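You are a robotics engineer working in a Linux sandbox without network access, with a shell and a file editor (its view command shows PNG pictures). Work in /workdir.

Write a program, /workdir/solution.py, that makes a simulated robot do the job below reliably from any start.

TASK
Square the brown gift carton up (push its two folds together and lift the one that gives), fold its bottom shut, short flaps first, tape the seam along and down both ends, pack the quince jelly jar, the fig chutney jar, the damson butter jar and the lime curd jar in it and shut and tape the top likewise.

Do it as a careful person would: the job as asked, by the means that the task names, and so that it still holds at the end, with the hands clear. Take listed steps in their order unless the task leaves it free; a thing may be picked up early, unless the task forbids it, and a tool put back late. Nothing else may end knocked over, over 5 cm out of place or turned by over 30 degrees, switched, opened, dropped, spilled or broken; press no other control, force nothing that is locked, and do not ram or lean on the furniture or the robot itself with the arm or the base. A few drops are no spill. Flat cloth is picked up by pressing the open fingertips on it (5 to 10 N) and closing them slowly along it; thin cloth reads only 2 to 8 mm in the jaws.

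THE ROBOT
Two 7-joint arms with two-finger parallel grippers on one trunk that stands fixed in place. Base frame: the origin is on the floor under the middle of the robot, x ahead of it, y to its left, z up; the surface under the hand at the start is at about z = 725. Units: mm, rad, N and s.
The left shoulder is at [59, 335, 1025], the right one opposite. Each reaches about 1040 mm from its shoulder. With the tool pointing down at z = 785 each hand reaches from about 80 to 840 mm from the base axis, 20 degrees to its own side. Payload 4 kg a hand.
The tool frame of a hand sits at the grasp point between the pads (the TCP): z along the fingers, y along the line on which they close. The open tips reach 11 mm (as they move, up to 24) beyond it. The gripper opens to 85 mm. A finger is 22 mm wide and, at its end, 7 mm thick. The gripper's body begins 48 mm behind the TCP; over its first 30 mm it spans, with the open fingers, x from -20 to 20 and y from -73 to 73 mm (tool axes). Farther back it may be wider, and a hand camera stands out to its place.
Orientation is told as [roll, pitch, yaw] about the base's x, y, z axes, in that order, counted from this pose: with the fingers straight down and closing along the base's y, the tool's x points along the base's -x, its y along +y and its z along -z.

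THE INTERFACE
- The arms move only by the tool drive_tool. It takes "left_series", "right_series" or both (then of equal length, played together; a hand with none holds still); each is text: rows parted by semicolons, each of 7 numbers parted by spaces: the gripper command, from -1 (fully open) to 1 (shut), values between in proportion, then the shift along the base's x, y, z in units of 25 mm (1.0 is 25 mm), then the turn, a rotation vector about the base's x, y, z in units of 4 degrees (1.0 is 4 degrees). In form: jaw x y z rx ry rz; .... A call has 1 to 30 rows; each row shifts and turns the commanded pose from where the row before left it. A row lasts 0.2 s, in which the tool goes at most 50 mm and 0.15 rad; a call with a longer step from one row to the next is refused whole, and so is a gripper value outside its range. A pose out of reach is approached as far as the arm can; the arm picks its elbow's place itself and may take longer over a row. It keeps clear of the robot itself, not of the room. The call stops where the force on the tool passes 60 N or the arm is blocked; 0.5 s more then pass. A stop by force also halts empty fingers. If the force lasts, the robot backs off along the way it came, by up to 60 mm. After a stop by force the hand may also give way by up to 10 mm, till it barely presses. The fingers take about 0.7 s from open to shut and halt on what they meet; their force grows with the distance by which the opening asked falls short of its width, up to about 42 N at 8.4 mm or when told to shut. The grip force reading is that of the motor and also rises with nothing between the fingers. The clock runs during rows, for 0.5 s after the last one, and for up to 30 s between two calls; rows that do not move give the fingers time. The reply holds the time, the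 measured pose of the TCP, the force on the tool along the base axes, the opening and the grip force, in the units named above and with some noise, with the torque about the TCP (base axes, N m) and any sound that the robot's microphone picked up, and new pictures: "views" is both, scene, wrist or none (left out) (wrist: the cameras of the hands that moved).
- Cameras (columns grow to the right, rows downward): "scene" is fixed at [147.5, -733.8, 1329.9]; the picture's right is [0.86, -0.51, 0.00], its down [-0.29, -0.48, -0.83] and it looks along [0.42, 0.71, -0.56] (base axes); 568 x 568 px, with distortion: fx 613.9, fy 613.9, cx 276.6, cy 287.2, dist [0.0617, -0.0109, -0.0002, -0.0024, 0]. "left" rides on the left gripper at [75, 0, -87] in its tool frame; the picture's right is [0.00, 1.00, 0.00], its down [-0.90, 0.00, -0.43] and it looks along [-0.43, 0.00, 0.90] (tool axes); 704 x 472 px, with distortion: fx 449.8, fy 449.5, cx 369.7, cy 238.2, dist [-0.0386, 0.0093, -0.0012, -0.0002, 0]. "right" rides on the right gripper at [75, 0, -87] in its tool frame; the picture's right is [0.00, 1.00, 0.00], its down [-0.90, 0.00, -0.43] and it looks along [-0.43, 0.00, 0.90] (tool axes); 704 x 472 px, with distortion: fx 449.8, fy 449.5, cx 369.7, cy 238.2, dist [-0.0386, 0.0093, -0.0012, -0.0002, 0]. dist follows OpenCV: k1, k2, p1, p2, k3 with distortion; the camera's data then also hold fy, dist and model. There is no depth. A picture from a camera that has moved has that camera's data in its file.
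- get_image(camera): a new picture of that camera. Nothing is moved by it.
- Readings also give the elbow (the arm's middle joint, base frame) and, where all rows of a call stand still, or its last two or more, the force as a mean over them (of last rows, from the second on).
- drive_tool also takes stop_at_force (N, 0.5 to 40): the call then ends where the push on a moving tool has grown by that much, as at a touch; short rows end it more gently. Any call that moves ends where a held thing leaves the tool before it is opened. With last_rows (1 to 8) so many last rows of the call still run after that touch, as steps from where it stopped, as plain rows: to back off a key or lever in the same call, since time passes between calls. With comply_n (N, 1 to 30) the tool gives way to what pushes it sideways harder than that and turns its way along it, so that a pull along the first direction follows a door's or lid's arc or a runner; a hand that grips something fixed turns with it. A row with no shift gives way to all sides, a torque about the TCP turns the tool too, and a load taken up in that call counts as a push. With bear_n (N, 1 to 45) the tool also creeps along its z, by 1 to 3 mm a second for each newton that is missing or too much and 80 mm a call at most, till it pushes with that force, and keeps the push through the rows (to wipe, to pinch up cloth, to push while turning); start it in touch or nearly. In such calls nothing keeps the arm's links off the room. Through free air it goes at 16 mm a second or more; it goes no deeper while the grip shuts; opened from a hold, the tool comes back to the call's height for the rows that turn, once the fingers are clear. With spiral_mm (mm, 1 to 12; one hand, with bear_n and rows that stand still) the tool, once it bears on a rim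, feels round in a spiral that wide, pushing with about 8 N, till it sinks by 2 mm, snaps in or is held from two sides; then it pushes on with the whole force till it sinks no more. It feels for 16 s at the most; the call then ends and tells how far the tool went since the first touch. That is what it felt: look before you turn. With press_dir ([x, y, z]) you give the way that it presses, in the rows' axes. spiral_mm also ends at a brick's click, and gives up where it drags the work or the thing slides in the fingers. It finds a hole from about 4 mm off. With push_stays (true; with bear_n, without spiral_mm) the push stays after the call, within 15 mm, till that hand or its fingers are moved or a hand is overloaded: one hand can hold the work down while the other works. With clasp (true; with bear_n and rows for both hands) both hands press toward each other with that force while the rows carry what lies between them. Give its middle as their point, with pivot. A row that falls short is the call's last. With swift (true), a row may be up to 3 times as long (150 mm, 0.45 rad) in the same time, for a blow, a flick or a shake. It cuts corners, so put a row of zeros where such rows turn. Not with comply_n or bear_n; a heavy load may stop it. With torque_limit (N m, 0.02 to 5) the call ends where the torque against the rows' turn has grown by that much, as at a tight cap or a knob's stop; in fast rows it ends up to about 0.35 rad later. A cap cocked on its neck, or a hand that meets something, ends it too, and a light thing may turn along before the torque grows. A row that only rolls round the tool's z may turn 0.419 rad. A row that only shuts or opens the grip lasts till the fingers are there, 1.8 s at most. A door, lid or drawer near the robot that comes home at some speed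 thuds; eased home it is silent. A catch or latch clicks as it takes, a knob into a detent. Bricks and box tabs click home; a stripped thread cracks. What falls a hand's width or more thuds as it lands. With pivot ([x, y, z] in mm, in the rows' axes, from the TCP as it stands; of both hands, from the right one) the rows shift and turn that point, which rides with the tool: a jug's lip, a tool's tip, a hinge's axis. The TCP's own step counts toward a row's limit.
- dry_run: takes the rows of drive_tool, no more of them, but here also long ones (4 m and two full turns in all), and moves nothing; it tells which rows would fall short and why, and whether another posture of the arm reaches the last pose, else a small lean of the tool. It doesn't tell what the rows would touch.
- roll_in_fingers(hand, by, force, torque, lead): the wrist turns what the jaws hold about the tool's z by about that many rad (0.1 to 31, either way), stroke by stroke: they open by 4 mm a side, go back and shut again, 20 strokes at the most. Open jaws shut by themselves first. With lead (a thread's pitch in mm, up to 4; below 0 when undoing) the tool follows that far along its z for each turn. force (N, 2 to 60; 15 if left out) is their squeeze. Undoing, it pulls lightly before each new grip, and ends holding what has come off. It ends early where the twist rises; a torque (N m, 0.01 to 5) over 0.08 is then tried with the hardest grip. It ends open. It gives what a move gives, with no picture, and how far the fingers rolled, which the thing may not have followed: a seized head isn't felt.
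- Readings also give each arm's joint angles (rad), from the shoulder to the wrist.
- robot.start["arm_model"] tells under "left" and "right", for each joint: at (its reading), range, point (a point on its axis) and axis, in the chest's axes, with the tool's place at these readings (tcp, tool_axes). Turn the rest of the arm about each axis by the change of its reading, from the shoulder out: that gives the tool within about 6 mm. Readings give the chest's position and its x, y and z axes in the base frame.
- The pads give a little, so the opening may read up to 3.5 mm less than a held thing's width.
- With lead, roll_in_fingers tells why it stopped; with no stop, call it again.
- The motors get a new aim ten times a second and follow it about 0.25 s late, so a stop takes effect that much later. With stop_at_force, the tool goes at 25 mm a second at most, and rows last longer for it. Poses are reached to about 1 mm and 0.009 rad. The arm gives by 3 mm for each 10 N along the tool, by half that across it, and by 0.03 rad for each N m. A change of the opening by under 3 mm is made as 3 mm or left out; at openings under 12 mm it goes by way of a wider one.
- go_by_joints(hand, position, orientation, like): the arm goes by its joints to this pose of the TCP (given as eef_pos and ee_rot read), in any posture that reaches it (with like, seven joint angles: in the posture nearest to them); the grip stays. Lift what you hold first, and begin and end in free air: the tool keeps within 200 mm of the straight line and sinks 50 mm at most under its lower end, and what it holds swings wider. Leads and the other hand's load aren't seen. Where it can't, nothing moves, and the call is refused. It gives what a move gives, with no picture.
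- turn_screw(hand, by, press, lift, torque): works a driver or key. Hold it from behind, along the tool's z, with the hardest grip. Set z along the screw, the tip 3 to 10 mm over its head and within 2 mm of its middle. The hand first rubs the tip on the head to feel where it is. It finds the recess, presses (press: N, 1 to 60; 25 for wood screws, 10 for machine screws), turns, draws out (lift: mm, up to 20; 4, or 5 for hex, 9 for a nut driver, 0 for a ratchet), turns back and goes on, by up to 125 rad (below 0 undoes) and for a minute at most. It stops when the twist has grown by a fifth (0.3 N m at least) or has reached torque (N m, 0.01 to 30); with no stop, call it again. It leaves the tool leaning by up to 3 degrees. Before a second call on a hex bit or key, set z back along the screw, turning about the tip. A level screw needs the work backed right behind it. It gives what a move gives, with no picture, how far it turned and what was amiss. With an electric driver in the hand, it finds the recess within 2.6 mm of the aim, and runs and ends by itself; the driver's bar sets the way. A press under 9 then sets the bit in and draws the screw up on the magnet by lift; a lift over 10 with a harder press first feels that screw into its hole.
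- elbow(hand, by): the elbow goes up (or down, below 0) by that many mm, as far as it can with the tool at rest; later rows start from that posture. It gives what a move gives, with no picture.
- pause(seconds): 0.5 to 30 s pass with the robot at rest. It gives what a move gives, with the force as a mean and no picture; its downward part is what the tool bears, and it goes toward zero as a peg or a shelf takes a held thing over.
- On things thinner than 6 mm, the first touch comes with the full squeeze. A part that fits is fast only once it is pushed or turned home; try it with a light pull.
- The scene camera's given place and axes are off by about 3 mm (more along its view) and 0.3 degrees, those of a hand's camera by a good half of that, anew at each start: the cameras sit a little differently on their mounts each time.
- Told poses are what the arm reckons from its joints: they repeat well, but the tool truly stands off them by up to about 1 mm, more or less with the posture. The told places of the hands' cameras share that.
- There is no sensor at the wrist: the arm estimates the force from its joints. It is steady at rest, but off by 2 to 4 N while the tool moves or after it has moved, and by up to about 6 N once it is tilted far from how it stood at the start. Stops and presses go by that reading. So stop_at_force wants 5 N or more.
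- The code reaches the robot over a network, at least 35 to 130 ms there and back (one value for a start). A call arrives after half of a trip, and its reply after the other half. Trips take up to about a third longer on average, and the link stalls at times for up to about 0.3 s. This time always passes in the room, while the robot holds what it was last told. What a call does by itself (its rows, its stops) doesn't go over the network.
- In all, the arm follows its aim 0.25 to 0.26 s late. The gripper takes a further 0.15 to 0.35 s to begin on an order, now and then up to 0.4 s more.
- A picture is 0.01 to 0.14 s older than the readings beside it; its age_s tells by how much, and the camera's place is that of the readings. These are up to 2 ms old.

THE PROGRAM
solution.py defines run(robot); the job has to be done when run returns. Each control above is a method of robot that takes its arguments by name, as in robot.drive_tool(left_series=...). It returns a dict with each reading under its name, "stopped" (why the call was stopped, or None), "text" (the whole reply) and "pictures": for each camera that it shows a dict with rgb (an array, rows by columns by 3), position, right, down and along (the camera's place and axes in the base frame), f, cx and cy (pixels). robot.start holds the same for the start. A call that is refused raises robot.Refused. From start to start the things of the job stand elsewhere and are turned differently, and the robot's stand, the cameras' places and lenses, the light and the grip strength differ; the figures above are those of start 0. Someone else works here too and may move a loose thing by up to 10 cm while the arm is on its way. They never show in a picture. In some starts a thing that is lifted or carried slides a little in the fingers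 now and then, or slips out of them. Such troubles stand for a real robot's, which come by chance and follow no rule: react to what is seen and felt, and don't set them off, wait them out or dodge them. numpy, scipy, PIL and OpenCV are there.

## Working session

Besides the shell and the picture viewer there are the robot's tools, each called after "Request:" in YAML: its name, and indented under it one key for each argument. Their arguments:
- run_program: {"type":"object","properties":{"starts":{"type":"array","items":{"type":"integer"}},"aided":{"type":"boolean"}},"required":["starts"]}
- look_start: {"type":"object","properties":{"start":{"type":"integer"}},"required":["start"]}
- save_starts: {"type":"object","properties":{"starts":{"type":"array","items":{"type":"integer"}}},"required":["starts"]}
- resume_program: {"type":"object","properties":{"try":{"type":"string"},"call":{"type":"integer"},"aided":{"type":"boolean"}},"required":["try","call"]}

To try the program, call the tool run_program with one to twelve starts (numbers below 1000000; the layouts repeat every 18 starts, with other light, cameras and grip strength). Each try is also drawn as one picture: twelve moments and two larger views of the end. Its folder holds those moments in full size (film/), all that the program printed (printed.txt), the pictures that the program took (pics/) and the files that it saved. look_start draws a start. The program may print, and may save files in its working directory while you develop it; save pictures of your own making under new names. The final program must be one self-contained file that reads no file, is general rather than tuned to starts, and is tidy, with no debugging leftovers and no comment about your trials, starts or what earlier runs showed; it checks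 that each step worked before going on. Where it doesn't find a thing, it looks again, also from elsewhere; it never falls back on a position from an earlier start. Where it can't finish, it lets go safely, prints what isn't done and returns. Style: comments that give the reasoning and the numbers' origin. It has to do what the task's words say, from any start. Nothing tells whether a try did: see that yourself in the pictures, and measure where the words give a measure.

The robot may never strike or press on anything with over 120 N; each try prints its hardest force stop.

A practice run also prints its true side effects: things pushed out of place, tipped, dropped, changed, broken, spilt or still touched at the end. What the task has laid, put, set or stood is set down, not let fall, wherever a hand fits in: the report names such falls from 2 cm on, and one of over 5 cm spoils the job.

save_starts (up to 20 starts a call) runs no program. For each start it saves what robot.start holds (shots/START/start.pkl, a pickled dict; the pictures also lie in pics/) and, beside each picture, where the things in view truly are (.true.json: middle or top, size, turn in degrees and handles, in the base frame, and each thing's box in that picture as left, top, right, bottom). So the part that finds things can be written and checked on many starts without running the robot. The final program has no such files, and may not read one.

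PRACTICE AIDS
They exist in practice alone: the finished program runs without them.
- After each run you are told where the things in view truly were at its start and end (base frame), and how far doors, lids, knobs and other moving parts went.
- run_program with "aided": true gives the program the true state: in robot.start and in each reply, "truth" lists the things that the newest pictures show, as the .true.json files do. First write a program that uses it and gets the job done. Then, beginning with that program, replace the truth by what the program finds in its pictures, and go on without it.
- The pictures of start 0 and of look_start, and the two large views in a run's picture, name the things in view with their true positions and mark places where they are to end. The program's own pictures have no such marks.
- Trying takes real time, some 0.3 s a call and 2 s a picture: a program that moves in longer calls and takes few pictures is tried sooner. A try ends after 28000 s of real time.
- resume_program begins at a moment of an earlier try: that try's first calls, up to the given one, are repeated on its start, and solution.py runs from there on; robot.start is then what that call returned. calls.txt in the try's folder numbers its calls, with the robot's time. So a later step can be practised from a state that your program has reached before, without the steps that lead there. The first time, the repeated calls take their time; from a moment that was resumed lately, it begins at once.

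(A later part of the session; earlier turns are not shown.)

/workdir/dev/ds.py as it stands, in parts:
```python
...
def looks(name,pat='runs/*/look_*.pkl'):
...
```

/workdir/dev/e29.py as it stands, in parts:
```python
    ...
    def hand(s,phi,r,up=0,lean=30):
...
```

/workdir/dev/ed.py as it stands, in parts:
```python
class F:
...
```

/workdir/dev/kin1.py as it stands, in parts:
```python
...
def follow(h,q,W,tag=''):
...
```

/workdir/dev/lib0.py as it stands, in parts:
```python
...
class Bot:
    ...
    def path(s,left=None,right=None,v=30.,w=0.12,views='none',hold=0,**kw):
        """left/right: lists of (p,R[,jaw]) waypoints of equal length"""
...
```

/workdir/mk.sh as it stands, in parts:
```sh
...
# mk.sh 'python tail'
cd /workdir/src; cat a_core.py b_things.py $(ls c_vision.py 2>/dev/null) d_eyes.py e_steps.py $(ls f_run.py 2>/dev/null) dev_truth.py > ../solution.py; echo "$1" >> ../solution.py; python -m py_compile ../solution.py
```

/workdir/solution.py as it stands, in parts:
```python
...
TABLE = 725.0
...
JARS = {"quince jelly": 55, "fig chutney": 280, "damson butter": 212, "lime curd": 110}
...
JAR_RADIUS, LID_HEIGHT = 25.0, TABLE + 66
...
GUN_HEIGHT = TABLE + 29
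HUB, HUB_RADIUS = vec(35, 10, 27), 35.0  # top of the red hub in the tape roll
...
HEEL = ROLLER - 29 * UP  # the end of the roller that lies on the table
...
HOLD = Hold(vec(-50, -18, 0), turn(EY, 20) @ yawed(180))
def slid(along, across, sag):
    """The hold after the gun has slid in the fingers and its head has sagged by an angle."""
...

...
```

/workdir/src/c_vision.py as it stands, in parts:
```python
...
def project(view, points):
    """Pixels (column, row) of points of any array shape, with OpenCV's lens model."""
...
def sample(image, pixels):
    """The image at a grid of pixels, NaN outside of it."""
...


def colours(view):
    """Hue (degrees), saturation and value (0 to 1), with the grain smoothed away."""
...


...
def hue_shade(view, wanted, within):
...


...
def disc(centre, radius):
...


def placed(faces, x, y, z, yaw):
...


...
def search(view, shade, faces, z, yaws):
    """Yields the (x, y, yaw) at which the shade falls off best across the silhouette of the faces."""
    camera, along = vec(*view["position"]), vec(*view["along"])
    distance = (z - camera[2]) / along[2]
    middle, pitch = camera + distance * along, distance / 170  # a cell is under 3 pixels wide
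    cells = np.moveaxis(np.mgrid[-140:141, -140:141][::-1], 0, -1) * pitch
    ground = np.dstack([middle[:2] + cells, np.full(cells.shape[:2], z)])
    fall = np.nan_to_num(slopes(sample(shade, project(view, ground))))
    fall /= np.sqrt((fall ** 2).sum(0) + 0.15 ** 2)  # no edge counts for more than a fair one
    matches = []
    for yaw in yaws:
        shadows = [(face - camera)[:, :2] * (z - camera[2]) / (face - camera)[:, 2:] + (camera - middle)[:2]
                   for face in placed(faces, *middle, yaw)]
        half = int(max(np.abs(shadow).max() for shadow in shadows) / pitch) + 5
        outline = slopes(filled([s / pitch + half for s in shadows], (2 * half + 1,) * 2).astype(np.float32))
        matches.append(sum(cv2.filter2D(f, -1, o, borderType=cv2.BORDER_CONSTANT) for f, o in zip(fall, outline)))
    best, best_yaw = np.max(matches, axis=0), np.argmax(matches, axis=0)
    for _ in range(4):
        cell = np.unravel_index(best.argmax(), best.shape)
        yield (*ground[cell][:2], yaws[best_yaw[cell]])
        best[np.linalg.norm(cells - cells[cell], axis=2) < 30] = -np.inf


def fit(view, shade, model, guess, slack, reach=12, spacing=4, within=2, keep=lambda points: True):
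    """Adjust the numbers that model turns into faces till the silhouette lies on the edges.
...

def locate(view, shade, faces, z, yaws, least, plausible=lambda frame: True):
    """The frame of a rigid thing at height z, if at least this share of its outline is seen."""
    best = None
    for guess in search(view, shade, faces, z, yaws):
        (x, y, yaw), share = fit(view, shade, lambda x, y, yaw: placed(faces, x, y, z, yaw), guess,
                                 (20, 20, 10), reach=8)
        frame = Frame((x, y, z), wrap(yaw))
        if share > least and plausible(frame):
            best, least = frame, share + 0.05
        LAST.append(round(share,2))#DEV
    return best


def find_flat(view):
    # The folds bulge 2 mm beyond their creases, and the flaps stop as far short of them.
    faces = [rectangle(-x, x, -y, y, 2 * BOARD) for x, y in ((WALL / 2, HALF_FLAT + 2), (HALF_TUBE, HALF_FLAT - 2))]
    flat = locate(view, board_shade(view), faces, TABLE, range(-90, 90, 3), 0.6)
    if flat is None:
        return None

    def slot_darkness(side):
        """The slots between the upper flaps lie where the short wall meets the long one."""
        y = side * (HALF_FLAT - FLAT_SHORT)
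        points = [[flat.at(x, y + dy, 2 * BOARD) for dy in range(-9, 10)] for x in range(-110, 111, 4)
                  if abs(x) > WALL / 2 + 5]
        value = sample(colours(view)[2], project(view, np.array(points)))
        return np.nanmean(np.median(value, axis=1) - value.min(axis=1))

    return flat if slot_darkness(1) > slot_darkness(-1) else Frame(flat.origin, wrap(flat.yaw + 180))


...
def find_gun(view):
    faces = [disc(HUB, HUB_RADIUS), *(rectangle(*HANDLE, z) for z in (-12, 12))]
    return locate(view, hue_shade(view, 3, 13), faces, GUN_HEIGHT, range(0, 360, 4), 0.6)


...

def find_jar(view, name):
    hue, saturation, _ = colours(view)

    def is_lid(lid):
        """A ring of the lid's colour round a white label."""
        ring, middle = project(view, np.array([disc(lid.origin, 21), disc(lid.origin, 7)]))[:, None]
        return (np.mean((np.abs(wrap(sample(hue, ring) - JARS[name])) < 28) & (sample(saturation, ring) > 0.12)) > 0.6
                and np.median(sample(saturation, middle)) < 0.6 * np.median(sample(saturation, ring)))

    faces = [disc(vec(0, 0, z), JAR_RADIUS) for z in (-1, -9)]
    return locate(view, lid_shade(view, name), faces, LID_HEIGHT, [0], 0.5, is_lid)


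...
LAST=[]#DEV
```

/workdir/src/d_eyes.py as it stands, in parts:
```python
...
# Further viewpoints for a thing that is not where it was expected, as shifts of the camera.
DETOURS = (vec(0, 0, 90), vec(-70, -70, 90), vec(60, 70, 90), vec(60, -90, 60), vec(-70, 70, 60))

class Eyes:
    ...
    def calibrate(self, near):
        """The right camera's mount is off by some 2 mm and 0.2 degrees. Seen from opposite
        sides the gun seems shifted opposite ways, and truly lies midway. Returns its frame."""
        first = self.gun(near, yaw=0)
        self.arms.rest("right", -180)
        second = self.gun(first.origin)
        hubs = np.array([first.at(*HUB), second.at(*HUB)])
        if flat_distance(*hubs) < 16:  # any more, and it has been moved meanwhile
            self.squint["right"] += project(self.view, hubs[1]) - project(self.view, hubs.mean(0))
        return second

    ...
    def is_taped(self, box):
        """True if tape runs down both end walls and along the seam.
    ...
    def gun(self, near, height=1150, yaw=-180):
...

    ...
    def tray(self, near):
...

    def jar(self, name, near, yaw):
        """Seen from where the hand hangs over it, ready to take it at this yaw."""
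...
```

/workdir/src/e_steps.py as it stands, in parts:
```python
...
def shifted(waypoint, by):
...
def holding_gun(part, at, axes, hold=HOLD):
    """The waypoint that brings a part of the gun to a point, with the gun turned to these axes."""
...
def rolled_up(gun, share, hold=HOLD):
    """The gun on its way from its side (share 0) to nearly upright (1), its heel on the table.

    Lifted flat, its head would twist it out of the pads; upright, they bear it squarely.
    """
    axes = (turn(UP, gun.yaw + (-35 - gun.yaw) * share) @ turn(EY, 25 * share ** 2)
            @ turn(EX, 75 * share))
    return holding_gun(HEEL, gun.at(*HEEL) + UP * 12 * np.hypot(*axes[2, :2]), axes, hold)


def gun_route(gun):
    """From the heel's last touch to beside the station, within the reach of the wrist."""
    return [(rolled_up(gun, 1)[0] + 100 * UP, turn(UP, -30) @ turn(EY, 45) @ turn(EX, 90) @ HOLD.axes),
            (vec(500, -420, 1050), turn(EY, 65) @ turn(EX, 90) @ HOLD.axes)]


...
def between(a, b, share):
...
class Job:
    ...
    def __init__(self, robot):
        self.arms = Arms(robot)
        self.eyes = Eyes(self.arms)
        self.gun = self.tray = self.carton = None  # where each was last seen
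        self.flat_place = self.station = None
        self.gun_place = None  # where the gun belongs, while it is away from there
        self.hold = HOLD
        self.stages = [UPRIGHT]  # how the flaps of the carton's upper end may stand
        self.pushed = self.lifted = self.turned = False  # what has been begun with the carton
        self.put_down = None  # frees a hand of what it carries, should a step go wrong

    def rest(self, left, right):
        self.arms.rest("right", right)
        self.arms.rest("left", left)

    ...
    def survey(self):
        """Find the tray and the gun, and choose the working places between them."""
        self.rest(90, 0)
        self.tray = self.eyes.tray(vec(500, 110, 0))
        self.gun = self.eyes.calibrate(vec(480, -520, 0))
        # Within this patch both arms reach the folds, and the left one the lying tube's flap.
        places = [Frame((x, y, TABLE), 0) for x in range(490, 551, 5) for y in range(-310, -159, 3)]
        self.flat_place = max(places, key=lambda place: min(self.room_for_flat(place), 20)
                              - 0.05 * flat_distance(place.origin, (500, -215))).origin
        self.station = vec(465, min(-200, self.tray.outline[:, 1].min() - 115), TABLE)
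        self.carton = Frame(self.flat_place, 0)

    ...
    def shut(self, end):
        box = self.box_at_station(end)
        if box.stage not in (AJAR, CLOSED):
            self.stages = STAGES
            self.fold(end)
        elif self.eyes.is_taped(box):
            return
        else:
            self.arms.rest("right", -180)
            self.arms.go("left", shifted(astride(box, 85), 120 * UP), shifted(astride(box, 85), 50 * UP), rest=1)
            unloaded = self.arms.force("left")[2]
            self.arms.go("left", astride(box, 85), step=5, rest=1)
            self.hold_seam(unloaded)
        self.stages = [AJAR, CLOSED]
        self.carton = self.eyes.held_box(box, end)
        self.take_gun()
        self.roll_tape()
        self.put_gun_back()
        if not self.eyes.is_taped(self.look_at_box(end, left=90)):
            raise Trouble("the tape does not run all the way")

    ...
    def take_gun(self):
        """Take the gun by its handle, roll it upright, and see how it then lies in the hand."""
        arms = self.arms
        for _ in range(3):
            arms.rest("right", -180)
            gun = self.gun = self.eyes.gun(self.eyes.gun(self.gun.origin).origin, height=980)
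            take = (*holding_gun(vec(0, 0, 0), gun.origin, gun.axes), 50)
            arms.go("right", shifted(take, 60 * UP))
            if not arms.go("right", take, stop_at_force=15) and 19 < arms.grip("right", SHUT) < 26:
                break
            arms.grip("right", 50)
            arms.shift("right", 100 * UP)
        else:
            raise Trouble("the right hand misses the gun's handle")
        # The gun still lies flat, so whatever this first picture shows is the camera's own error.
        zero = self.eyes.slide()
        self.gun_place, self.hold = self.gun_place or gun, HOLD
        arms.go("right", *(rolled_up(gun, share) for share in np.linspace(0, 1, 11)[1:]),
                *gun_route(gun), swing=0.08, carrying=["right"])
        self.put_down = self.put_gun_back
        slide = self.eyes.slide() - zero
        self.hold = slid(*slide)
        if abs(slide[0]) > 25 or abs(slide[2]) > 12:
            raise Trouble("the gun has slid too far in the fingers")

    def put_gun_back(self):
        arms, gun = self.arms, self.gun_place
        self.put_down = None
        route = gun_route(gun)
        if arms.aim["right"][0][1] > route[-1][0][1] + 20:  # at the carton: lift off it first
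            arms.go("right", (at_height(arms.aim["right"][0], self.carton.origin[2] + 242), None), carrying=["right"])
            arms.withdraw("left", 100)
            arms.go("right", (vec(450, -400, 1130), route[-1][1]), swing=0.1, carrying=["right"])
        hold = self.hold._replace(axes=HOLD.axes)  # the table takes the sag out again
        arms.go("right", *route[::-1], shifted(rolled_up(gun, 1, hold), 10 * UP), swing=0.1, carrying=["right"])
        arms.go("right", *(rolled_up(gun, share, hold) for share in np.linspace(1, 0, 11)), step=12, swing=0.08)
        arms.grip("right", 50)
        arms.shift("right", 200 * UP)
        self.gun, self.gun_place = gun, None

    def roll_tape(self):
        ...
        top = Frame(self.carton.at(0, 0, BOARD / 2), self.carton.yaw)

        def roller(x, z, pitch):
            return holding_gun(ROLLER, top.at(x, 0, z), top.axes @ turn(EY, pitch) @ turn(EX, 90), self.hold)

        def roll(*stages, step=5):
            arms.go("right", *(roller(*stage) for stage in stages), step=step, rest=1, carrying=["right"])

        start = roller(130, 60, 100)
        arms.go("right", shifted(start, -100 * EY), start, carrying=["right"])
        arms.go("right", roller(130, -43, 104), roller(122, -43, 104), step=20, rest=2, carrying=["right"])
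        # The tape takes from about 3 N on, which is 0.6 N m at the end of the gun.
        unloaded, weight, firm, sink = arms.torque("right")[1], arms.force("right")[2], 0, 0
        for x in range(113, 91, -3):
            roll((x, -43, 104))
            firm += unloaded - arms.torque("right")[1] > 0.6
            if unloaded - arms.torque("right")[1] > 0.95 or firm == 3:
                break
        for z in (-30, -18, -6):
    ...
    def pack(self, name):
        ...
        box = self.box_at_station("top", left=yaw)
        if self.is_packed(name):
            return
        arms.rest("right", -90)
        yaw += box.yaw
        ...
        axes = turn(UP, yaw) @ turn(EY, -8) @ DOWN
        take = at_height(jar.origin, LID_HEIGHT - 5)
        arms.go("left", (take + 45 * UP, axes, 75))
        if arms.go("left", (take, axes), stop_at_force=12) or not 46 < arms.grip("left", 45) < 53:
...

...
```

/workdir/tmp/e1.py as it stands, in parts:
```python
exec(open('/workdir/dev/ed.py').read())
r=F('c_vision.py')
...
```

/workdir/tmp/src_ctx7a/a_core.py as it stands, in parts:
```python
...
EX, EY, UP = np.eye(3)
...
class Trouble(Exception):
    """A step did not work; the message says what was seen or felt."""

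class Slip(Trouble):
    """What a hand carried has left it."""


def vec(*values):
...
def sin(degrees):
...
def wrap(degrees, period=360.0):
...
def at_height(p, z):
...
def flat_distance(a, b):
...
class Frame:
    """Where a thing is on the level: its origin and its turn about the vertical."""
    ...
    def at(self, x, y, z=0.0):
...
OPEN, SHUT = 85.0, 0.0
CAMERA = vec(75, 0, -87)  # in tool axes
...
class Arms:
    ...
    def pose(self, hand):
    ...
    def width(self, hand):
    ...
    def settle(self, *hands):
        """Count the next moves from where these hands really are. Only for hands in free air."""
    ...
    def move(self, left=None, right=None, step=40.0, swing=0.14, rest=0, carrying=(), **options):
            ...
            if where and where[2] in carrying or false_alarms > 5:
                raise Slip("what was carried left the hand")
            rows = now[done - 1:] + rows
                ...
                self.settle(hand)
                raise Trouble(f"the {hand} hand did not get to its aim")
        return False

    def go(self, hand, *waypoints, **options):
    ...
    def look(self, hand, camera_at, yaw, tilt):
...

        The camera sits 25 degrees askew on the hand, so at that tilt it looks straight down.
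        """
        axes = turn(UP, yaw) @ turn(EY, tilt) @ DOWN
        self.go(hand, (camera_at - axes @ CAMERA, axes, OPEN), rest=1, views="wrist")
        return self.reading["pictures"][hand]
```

```bash
cd /workdir; cat > tmp/e2.py <<'E'
exec(open('/workdir/dev/ed.py').read())
r=F('a_core.py')
r('''class Slip(Trouble):
    """What a hand carried has left it."""
''','''class OutOfReach(Trouble):
    """A hand ended far from its aim."""
''')
r('raise Slip("what was carried left the hand")','raise Trouble("what was carried left the hand")')
r('raise Trouble(f"the {hand} hand did not get to its aim")','raise OutOfReach(f"the {hand} hand did not get to its aim")')
r('''        The camera sits 25 degrees askew on the hand, so at that tilt it looks straight down.
        """''','''        The camera sits 25 degrees askew on the hand, so at that tilt it looks straight down.
        A picture tells where it was taken from, so one from short of that place will do.
        """''')
r('''        self.go(hand, (camera_at - axes @ CAMERA, axes, OPEN), rest=1, views="wrist")
''','''        with suppress(OutOfReach):
            self.go(hand, (camera_at - axes @ CAMERA, axes, OPEN), rest=1, views="wrist")
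        if "out of reach" in self.reading["text"]:
            self.settle(hand)
''')
r=F('c_vision.py')
r.between('def locate(','def find_flat','''def locate(view, shade, faces, z, yaws, least, plausible=lambda frame: True):
    """The frame of a rigid thing at height z, if at least this share of its outline is seen."""
    for guess in search(view, shade, faces, z, yaws):
        (x, y, yaw), share = fit(view, shade, lambda x, y, yaw: placed(faces, x, y, z, yaw), guess,
                                 (20, 20, 10), reach=8)
        LAST.append(round(share,2))#DEV
        if share > least and plausible(frame := Frame((x, y, z), wrap(yaw))):
            return frame
    return None


''')
r('''    return locate(view, hue_shade(view, 3, 13), faces, GUN_HEIGHT, range(0, 360, 4), 0.6)
''','''    red = hue_shade(view, 3, 13)
    return locate(view, red, faces, GUN_HEIGHT, range(0, 360, 4), 0.55,
                  lambda gun: np.mean(sample(red, project(view, disc(gun.at(*HUB), 22)[None])) > 1) > 0.4)
''')
r.between('def find_jar(','    faces = [disc(vec(0, 0, z), JAR_RADIUS)','''def find_jar(view, name):
    hue, saturation, _ = colours(view)

    def is_lid(lid):
        """A ring of the lid's colour round a white label; in bright light the colour is pale."""
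        ring, label = project(view, np.array([disc(lid.origin, 21), disc(lid.origin, 7)]))[:, None]
        return (np.mean(np.abs(wrap(sample(hue, ring) - JARS[name])) < 22) > 0.6
                and np.mean(sample(saturation, ring)) > max(0.07, 1.6 * np.median(sample(saturation, label))))

''')
r=F('d_eyes.py')
r('''DETOURS = (vec(0, 0, 90), vec(-70, -70, 90), vec(60, 70, 90), vec(60, -90, 60), vec(-70, 70, 60))''',
'''DETOURS = (vec(0, 0, 90), vec(-70, -70, 90), vec(60, 70, 90), vec(60, -90, 60), vec(-70, 70, 60),
           vec(190, 0, 60), vec(100, -200, 60))''')
r('''        first = self.gun(near, yaw=0)
        self.arms.rest("right", -180)
        second = self.gun(first.origin)
''','''        self.arms.rest("right", -270)
        first = self.gun(near, yaw=-270)
        self.arms.rest("right", -90)
        second = self.gun(first.origin, yaw=-90)
''')
r=F('e_steps.py')
r('''    Lifted flat, its head would twist it out of the pads; upright, they bear it squarely.
    """
''','''    Lifted flat, its head would twist it out of the pads; upright, they bear it squarely.
    The heel slides to where the handle rises clear of the carton and the wrist has room.
    """
    heel = gun.at(*HEEL)
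    heel += share * (np.clip(heel, (540, -660, 0), (680, -490, np.inf)) - heel)
''')
r('return holding_gun(HEEL, gun.at(*HEEL) + UP * 12','return holding_gun(HEEL, heel + UP * 12')
r('rolled_up(gun, 1)[0] + 100 * UP','rolled_up(gun, 1)[0] + 130 * UP')
r('''        self.hold = HOLD
        self.stages''','''        self.hold, self.no_slide = HOLD, None
        self.stages''')
r('''        self.rest(90, 0)
        self.tray''','''        self.rest(90, -270)
        self.tray''')
r('for y in range(-310, -159, 3)]','for y in range(-310, -99, 3)]')
r('''        self.station = vec(465, min(-200, self.tray.outline[:, 1].min() - 115), TABLE)
''','''        # The hands need some 45 mm beside each long wall.
        beside_gun, beside_tray = self.gun.at(*HUB)[1] + 52 + 125, self.tray.outline[:, 1].min() - 115
        self.station = vec(465, min(max(-200, beside_gun), beside_tray), TABLE)
''')
r('''        elif self.eyes.is_taped(box):
            return
''','''        elif self.eyes.is_taped(box):
            if self.gun_place:  # the gun fell on its way back
                self.take_gun()
                self.put_gun_back()
            return
''')
r.between('''        zero = self.eyes.slide()''','''    def put_gun_back''','''        self.no_slide = self.eyes.slide()
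        self.gun_place, self.hold = self.gun_place or gun, HOLD
        arms.go("right", *(rolled_up(gun, share) for share in np.linspace(0, 1, 11)[1:]),
                *gun_route(gun), swing=0.08, carrying=["right"])
        self.put_down = self.put_gun_back

    def check_hold(self):
        slide = self.eyes.slide() - self.no_slide
        if abs(slide[0]) > 25 or abs(slide[2]) > 12:
            raise Trouble("the gun has slid too far in the fingers")
        self.hold = slid(*slide)

''')
r('"""Take the gun by its handle, roll it upright, and see how it then lies in the hand."""','"""Take the gun by its handle, roll it upright, and lift it."""')
r('''        start = roller(130, 60, 100)
        arms.go("right", shifted(start, -100 * EY), start, carrying=["right"])
''','''        self.check_hold()
        start = roller(130, 60, 100)
        arms.go("right", shifted(start, -100 * EY), start, carrying=["right"])
        self.check_hold()
''')
r('''        self.put_down = None
        route = gun_route(gun)
''','''        self.put_down = None
        if arms.width("right") < 15:  # it has fallen out
            return
        route = gun_route(gun)
''')
r('''        arms.go("right", *route[::-1], shifted(rolled_up(gun, 1, hold), 10 * UP), swing=0.1, carrying=["right"])
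''','''        arms.go("right", *route[::-1], swing=0.1, carrying=["right"])
        for _ in range(2):
            # A heel that meets the table early tells how far the gun has slid out of the hand.
            down = rolled_up(gun, 1, hold)
            arms.go("right", shifted(down, 60 * UP), swing=0.1, carrying=["right"])
            arms.go("right", shifted(down, 6 * UP), stop_at_force=8, carrying=["right"])
            early = arms.pose("right")[0][2] - down[0][2]
            if early < 9:
                break
            hold = hold._replace(point=hold.point - EX * min(early / sin(25), 85))
''')
r('take = at_height(jar.origin, LID_HEIGHT - 5)','take = at_height(jar.origin, LID_HEIGHT - 13)')
r('arms.go("left", (take + 45 * UP, axes, 75))','arms.go("left", (take + 50 * UP, axes, 72))')
r=F('f_run.py')
r('for _ in range(4):','for _ in range(6):')
E
python tmp/e2.py && ./mk.sh '' && python dev/tj.py 'runs/05[56]*/look_*.pkl' 2>&1 | grep -v 'find_box' | tail; cat > dev/tg.py <<'E'
import sys; sys.path.insert(0,'dev'); sys.path.insert(0,'.')
from ds import *
import solution as S
for t,a,k,v in looks('find_gun',sys.argv[1]):
    S.LAST.clear(); g=S.find_gun(v); T=v['truth'].get('red tape gun')
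    if not g or (T and S.flat_distance(g.origin,T['centre'])>6) or len(S.LAST)>1 or S.LAST[0]<0.7: print(t,g and g.origin.round(),T and T['centre'],S.LAST)
E
python dev/tg.py 'runs/056_start[23][71]/look_*.pkl'; cat > dev/t13.py <<'E'
import sys; sys.path.insert(0,'/workdir'); import os; os.chdir('/workdir/dev')
exec(open('t11.py').read().split("if __name__")[0])
import solution as S
for x,y,yaw in((461,-347,1),(429,-421,-14),(538,-397,-26),(417,-553,-2),(461,-570,14),(438,-576,-18),(520,-514,-3),(687,-410,-76),(620,-460,40)):
    g=S.Frame((x,y,754),yaw); take=S.holding_gun(S.vec(0,0,0),g.origin,g.axes)
    q=follow('right',rest('right',180),[S.shifted(take,60*S.UP),take,*[S.rolled_up(g,s) for s in np.linspace(0,1,11)],*S.gun_route(g)],f'{x},{y}')
E
python dev/t13.py
```

```text
MISS runs/055_start0/look_40.pkl find_jar lime curd [201.  66.] [0.43, 0.0, 0.0, 0.0]
MISS runs/055_start0/look_43.pkl find_jar lime curd [209.  76.] [0.43, 0.0, 0.0, 0.0]
FALSE runs/055_start3/look_26.pkl quince jelly [ 664. -152.  791.] [538.0, 220.0, 760.0] [0.27, 0.76]
FALSE runs/055_start3/look_27.pkl quince jelly [ 663. -152.  791.] [538.0, 220.0, 760.0] [0.25, 0.67]
FALSE runs/055_start3/look_28.pkl quince jelly [ 663. -152.  791.] [538.0, 220.0, 760.0] [0.63]
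FALSE runs/056_start29/look_25.pkl quince jelly [740. -25. 791.] [518.0, 156.0, 760.0] [0.6, 0.41, 0.39, 0.51]
784 391 [1.45010674 1.28011679]
056s27_15 None None [0.35, 0.41, 0.78, 0.48]
056s27_17 None None [0.34, 0.62, 0.44, 0.22]
056s27_23 None None [0.36, 0.8, 0.39, 0.31]
056s27_60 None None [0.38, 0.62, 0.48, 0.44]
056s31_20 [ 432. -396.  754.] [429.0, -395.0, 754.0] [0.69]
461,-347       ok sw 42->76 q2max 97 q4 64..103 q5 -22..46 q6 66..103 q7 -52..-9 elbow [ 239. -711. 1027.]
429,-421       ok sw 42->75 q2max 96 q4 64..108 q5 -24..44 q6 61..103 q7 -51..-8 elbow [ 240. -710. 1033.]
538,-397       ok sw 42->79 q2max 99 q4 64..89 q5 -20..38 q6 65..102 q7 -54..-12 elbow [ 237. -712. 1018.]
417,-553       ok sw 42->68 q2max 94 q4 64..99 q5 -28..53 q6 72..105 q7 -47..2 elbow [ 247. -706. 1055.]
461,-570       ok sw 42->70 q2max 95 q4 59..90 q5 -27..59 q6 78..104 q7 -48..7 elbow [ 245. -708. 1048.]
438,-576       ok sw 42->68 q2max 95 q4 54..92 q5 -28..47 q6 72..106 q7 -48..2 elbow [ 246. -707. 1053.]
520,-514       ok sw 42->75 q2max 97 q4 57..85 q5 -24..50 q6 79..103 q7 -51..-3 elbow [ 240. -710. 1033.]
687,-410       ok sw 42->85 q2max 102 q4 57..89 q5 -16..32 q6 45..101 q7 -79..-15 elbow [ 233. -713.  998.]
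620,-460       ok sw 42->78 q2max 98 q4 45..80 q5 -21..64 q6 73..107 q7 -53..20 elbow [ 237. -712. 1021.]
```

```bash
cd /workdir; ls; wc -l src/*.py; cat mk.sh; cat src/a_core.py
```

```text
__pycache__
dev
joints.txt
log.txt
mk.sh
pics
runs
shots
solution.py
src
start0
tmp
  290 src/a_core.py
   38 src/b_things.py
  311 src/c_vision.py
  100 src/d_eyes.py
   14 src/dev_survey.py
   65 src/dev_truth.py
  627 src/e_steps.py
   25 src/f_run.py
 1470 total
#!/bin/bash
# mk.sh 'python tail'
cd /workdir/src; cat a_core.py b_things.py $(ls c_vision.py 2>/dev/null) d_eyes.py e_steps.py $(ls f_run.py 2>/dev/null) dev_truth.py > ../solution.py; echo "$1" >> ../solution.py; python -m py_compile ../solution.py
"""Square up a flat gift carton, tape its bottom, pack four jars, and tape its top.

Units are mm, degrees and N unless a name says otherwise; positions are in the base frame.
The carton is worked at one station between the arms, its seam running away from the robot:
the left hand works its near and left side, the right hand its far and right side.
"""
import re
from collections import namedtuple
from contextlib import suppress
from functools import partial
from itertools import product

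import cv2
import numpy as np
from scipy.spatial.transform import Rotation

# ---------------------------------------------------------------- geometry

EX, EY, UP = np.eye(3)
DOWN = np.diag([-1.0, 1.0, -1.0])  # tool axes with the fingers down, closing along y
HANDS = ("left", "right")
SIDE = {"left": 1, "right": -1}


class Trouble(Exception):
    """A step did not work; the message says what was seen or felt."""


class OutOfReach(Trouble):
    """A hand ended far from its aim."""


def vec(*values):
    return np.array(values, float)


def unit(v):
    return v / np.linalg.norm(v)


def sin(degrees):
    return np.sin(np.radians(degrees))


def cos(degrees):
    return np.cos(np.radians(degrees))


def turn(axis, degrees):
    return Rotation.from_rotvec(axis * np.radians(degrees)).as_matrix()


def heading(v):
    return np.degrees(np.arctan2(v[1], v[0]))


def wrap(degrees, period=360.0):
    return (degrees + period / 2) % period - period / 2


def at_height(p, z):
    return vec(p[0], p[1], z)


def flat_distance(a, b):
    return np.hypot(a[0] - b[0], a[1] - b[1])


def yawed(degrees):
    """Fingers down; at 0 the hand's camera is on the side toward the robot."""
    return turn(UP, degrees) @ DOWN


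def leaning(side, lean, yaw):
    """Fingers down at this yaw, then the wrist leant to the left (side +1) or right (-1)."""
    return turn(EX, -side * lean) @ yawed(yaw)


def tip(side, opening=0.0):
    """The edge of the fingertips on the camera's side (+1) or the other (-1), in tool axes.

    The fingers are 22 wide and swing on 57 mm links: their ends lie 24 beyond the TCP
    when shut and 11 when fully open.
    """
    return vec(11 * side, 0, 57 * np.sqrt(1 - (opening / 114 - 0.103) ** 2) - 32.7)


class Frame:
    """Where a thing is on the level: its origin and its turn about the vertical."""

    def __init__(self, origin, yaw):
        self.origin, self.yaw, self.axes = vec(*origin), yaw, turn(UP, yaw)

    def at(self, x, y, z=0.0):
        return self.origin + self.axes @ vec(x, y, z)

    def waypoint(self, point, axes, part=np.zeros(3), opening=None):
        """The waypoint that brings a part of the hand to a point; point and axes in this frame."""
        axes = self.axes @ axes
        return self.at(*point) - axes @ part, axes, opening


# ---------------------------------------------------------------- the arms

OPEN, SHUT = 85.0, 0.0
CAMERA = vec(75, 0, -87)  # in tool axes
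# Resting places beside the station, and joint angles that reach them with the elbow up and
# a little outward. Every step starts from this posture, so that the arm, which picks its
# elbow's place itself, goes through the step clear of its joint limits and of the other arm.
REST = {"left": vec(450, 150, 1080), "right": vec(480, -430, 1080)}
POSTURE = {"left": (-0.17, 0.42, -0.92, 1.39, 0.33, 1.49, 2.40),
           "right": (-0.97, 0.57, -1.29, 1.38, 0.55, 1.58, 2.87)}


class Arms:
    """Moves the hands through waypoints (position, axes[, opening]); None keeps a part as it is."""

    def __init__(self, robot):
        self.robot = robot
        self.reading = robot.start
        self.opening = {hand: min(OPEN, self.width(hand)) for hand in HANDS}
        self.aim = {hand: self.pose(hand) for hand in HANDS}
        self.sounds = []

    def pose(self, hand):
        axes = Rotation.from_euler("xyz", self.reading[hand + "_ee_rot"]).as_matrix() @ DOWN
        return vec(*self.reading[hand + "_eef_pos"]), axes

    def force(self, hand):
        return vec(*self.reading[hand + "_force"])

    def torque(self, hand):
        return vec(*self.reading[hand + "_wrist_torque"])

    def width(self, hand):
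        return self.reading[hand + "_grip_width"]

    def span(self):
        return abs(self.pose("left")[0][1] - self.pose("right")[0][1])

    def note(self, reply):
        self.reading = reply
        for heard in re.findall(r"^heard: (.*)$", reply["text"], re.M):
            self.sounds += heard.split(", ")
        return reply

    def settle(self, *hands):
        """Count the next moves from where these hands really are. Only for hands in free air."""
        for hand in hands:
            self.aim[hand] = self.pose(hand)

    def _rows(self, paths, step, swing):
        """Cut the waypoints into rows of at most step mm and swing rad, as absolute poses."""
        now = {hand: (*self.aim[hand], self.opening[hand]) for hand in paths}
        rows = []
        for points in zip(*paths.values()):
            goal, shift, spin = {}, {}, {}
            for hand, point in zip(paths, points):
                goal[hand] = tuple(old if new is None else new
                                   for old, new in zip(now[hand], (*point, None)))
                shift[hand] = goal[hand][0] - now[hand][0]
                spin[hand] = Rotation.from_matrix(goal[hand][1] @ now[hand][1].T).as_rotvec()
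            count = int(np.ceil(max(max(np.linalg.norm(shift[hand]) / step,
                                        np.linalg.norm(spin[hand]) / swing, 0.5)
                                    for hand in paths) - 1e-6))
            for k in range(1, count + 1):
                rows.append({hand: (now[hand][0] + shift[hand] * k / count,
                                    Rotation.from_rotvec(spin[hand] * k / count).as_matrix() @ now[hand][1],
                                    goal[hand][2]) for hand in paths})
            now = goal
        return rows

    def _series(self, hand, rows):
        text, (p, axes) = [], self.aim[hand]
        for row in rows:
            q, next_axes, opening = row[hand]
            spin = Rotation.from_matrix(next_axes @ axes.T).as_rotvec(degrees=True)
            numbers = (1 - 2 * opening / OPEN, *((q - p) / 25), *(spin / 4))
            text.append(" ".join(f"{n:.4f}" for n in numbers))
            p, axes = q, next_axes
        return ";".join(text)

    def move(self, left=None, right=None, step=40.0, swing=0.14, rest=0, carrying=(), **options):
        """Play the waypoints, then stand still for rest rows. True if stop_at_force ended it.

        The robot also stops where it believes that a held thing has left a hand. That counts
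        only for the hands named in carrying: fingers that leave a flap set it off as well.
        """
        paths = {hand: path for hand, path in zip(HANDS, (left, right)) if path}
        rows = self._rows(paths, step, swing)
        rows += rows[-1:] * rest
        false_alarms = 0
        while rows:
            now, rows = rows[:30], rows[30:]
            series = {hand + "_series": self._series(hand, now) for hand in paths}
            try:
                reply = self.note(self.robot.drive_tool(**series, **options))
            except self.robot.Refused as refusal:
                raise Trouble(f"a move was refused: {refusal}") from None
            why = reply["stopped"]
            where = re.search(r"stopped in row (\d+)(?: \((\w+) hand\))?", reply["text"])
            done = min(int(where[1]), len(now)) if why and where else len(now)
            for hand in paths:
                self.aim[hand], self.opening[hand] = now[done - 1][hand][:2], now[done - 1][hand][2]
            if not why:
                continue
            # After a stop the robot counts from the measured poses, which ends an idle hand's press.
            pressing = {hand: [self.aim[hand]] for hand in HANDS if hand not in paths
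                        and np.linalg.norm(self.aim[hand][0] - self.pose(hand)[0]) > 1.5}
            self.settle(*HANDS)
            if "as much as was asked" not in why and "left the tool" not in why:
                raise Trouble(f"a move was stopped: {why}")
            if pressing:
                self.move(**pressing)
            if "as much as was asked" in why:
                return True
            false_alarms += 1
            if where and where[2] in carrying or false_alarms > 5:
                raise Trouble("what was carried left the hand")
            rows = now[done - 1:] + rows
            rows = self._rows({hand: [row[hand] for row in rows] for hand in paths}, step + 1, swing + 0.005)
        for hand in paths:
            if np.linalg.norm(self.pose(hand)[0] - self.aim[hand][0]) > 40:
                self.settle(hand)
                raise OutOfReach(f"the {hand} hand did not get to its aim")
        return False

    def go(self, hand, *waypoints, **options):
        return self.move(**{hand: waypoints}, **options)

    def both(self, waypoint, stages, **options):
        """Move both hands alike: waypoint(side, *stage) gives each hand's part in each stage."""
        return self.move(**{hand: [waypoint(SIDE[hand], *stage) for stage in stages]
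                            for hand in HANDS}, **options)

    def shift(self, hand, by, **options):
        return self.go(hand, (self.aim[hand][0] + by, None), **options)

    def withdraw(self, hand, distance):
        self.shift(hand, -self.aim[hand][1][:, 2] * distance)

    def press(self, hand, force, depth, unloaded=0.0):
        """Lower a hand, by no more than depth, till it bears down with this force.

        The reading is only steady at rest, hence the steps. The hand then keeps its aim
        below the surface, so the press lasts while the other hand works.
        """
        for _ in range(int(depth / 1.5)):
            if self.force(hand)[2] - unloaded >= force:
                break
            self.shift(hand, -1.5 * UP, rest=1)
        return self.force(hand)[2] - unloaded

    def grip(self, hand, opening):
        """Drive the jaws to an opening and return the width that they end at."""
        self.go(hand, (None, None, opening), rest=3)
        return self.width(hand)

    def wait(self, seconds):
        self.note(self.robot.pause(seconds=seconds))

    def rest(self, hand, yaw):
        """Take a hand that is in free air to its resting place and posture, at this yaw.

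        The left wrist reaches yaws from 0 to 270, the right one from 0 to -270.
        """
        p = self.aim[hand][0]
        self.go(hand, (at_height(p, max(p[2], 1000)), None), (REST[hand], None))
        like = [*POSTURE[hand][:6], POSTURE[hand][6] - float(np.radians(abs(yaw)))]
        try:
            self.note(self.robot.go_by_joints(hand=hand, position=REST[hand].tolist(), like=like,
                                              orientation=[0.0, 0.0, float(np.radians(wrap(yaw)))]))
        except self.robot.Refused as refusal:
            raise Trouble(f"the {hand} arm cannot reach its resting posture: {refusal}") from None
        self.settle(hand)

    def look(self, hand, camera_at, yaw, tilt):
        """A picture from a given place of the hand's camera, with the fingers open.

        The camera sits 25 degrees askew on the hand, so at that tilt it looks straight down.
        A picture tells where it was taken from, so one from short of that place will do.
        """
        axes = turn(UP, yaw) @ turn(EY, tilt) @ DOWN
        with suppress(OutOfReach):
            self.go(hand, (camera_at - axes @ CAMERA, axes, OPEN), rest=1, views="wrist")
        if "out of reach" in self.reading["text"]:
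            self.settle(hand)
        return self.reading["pictures"][hand]
```

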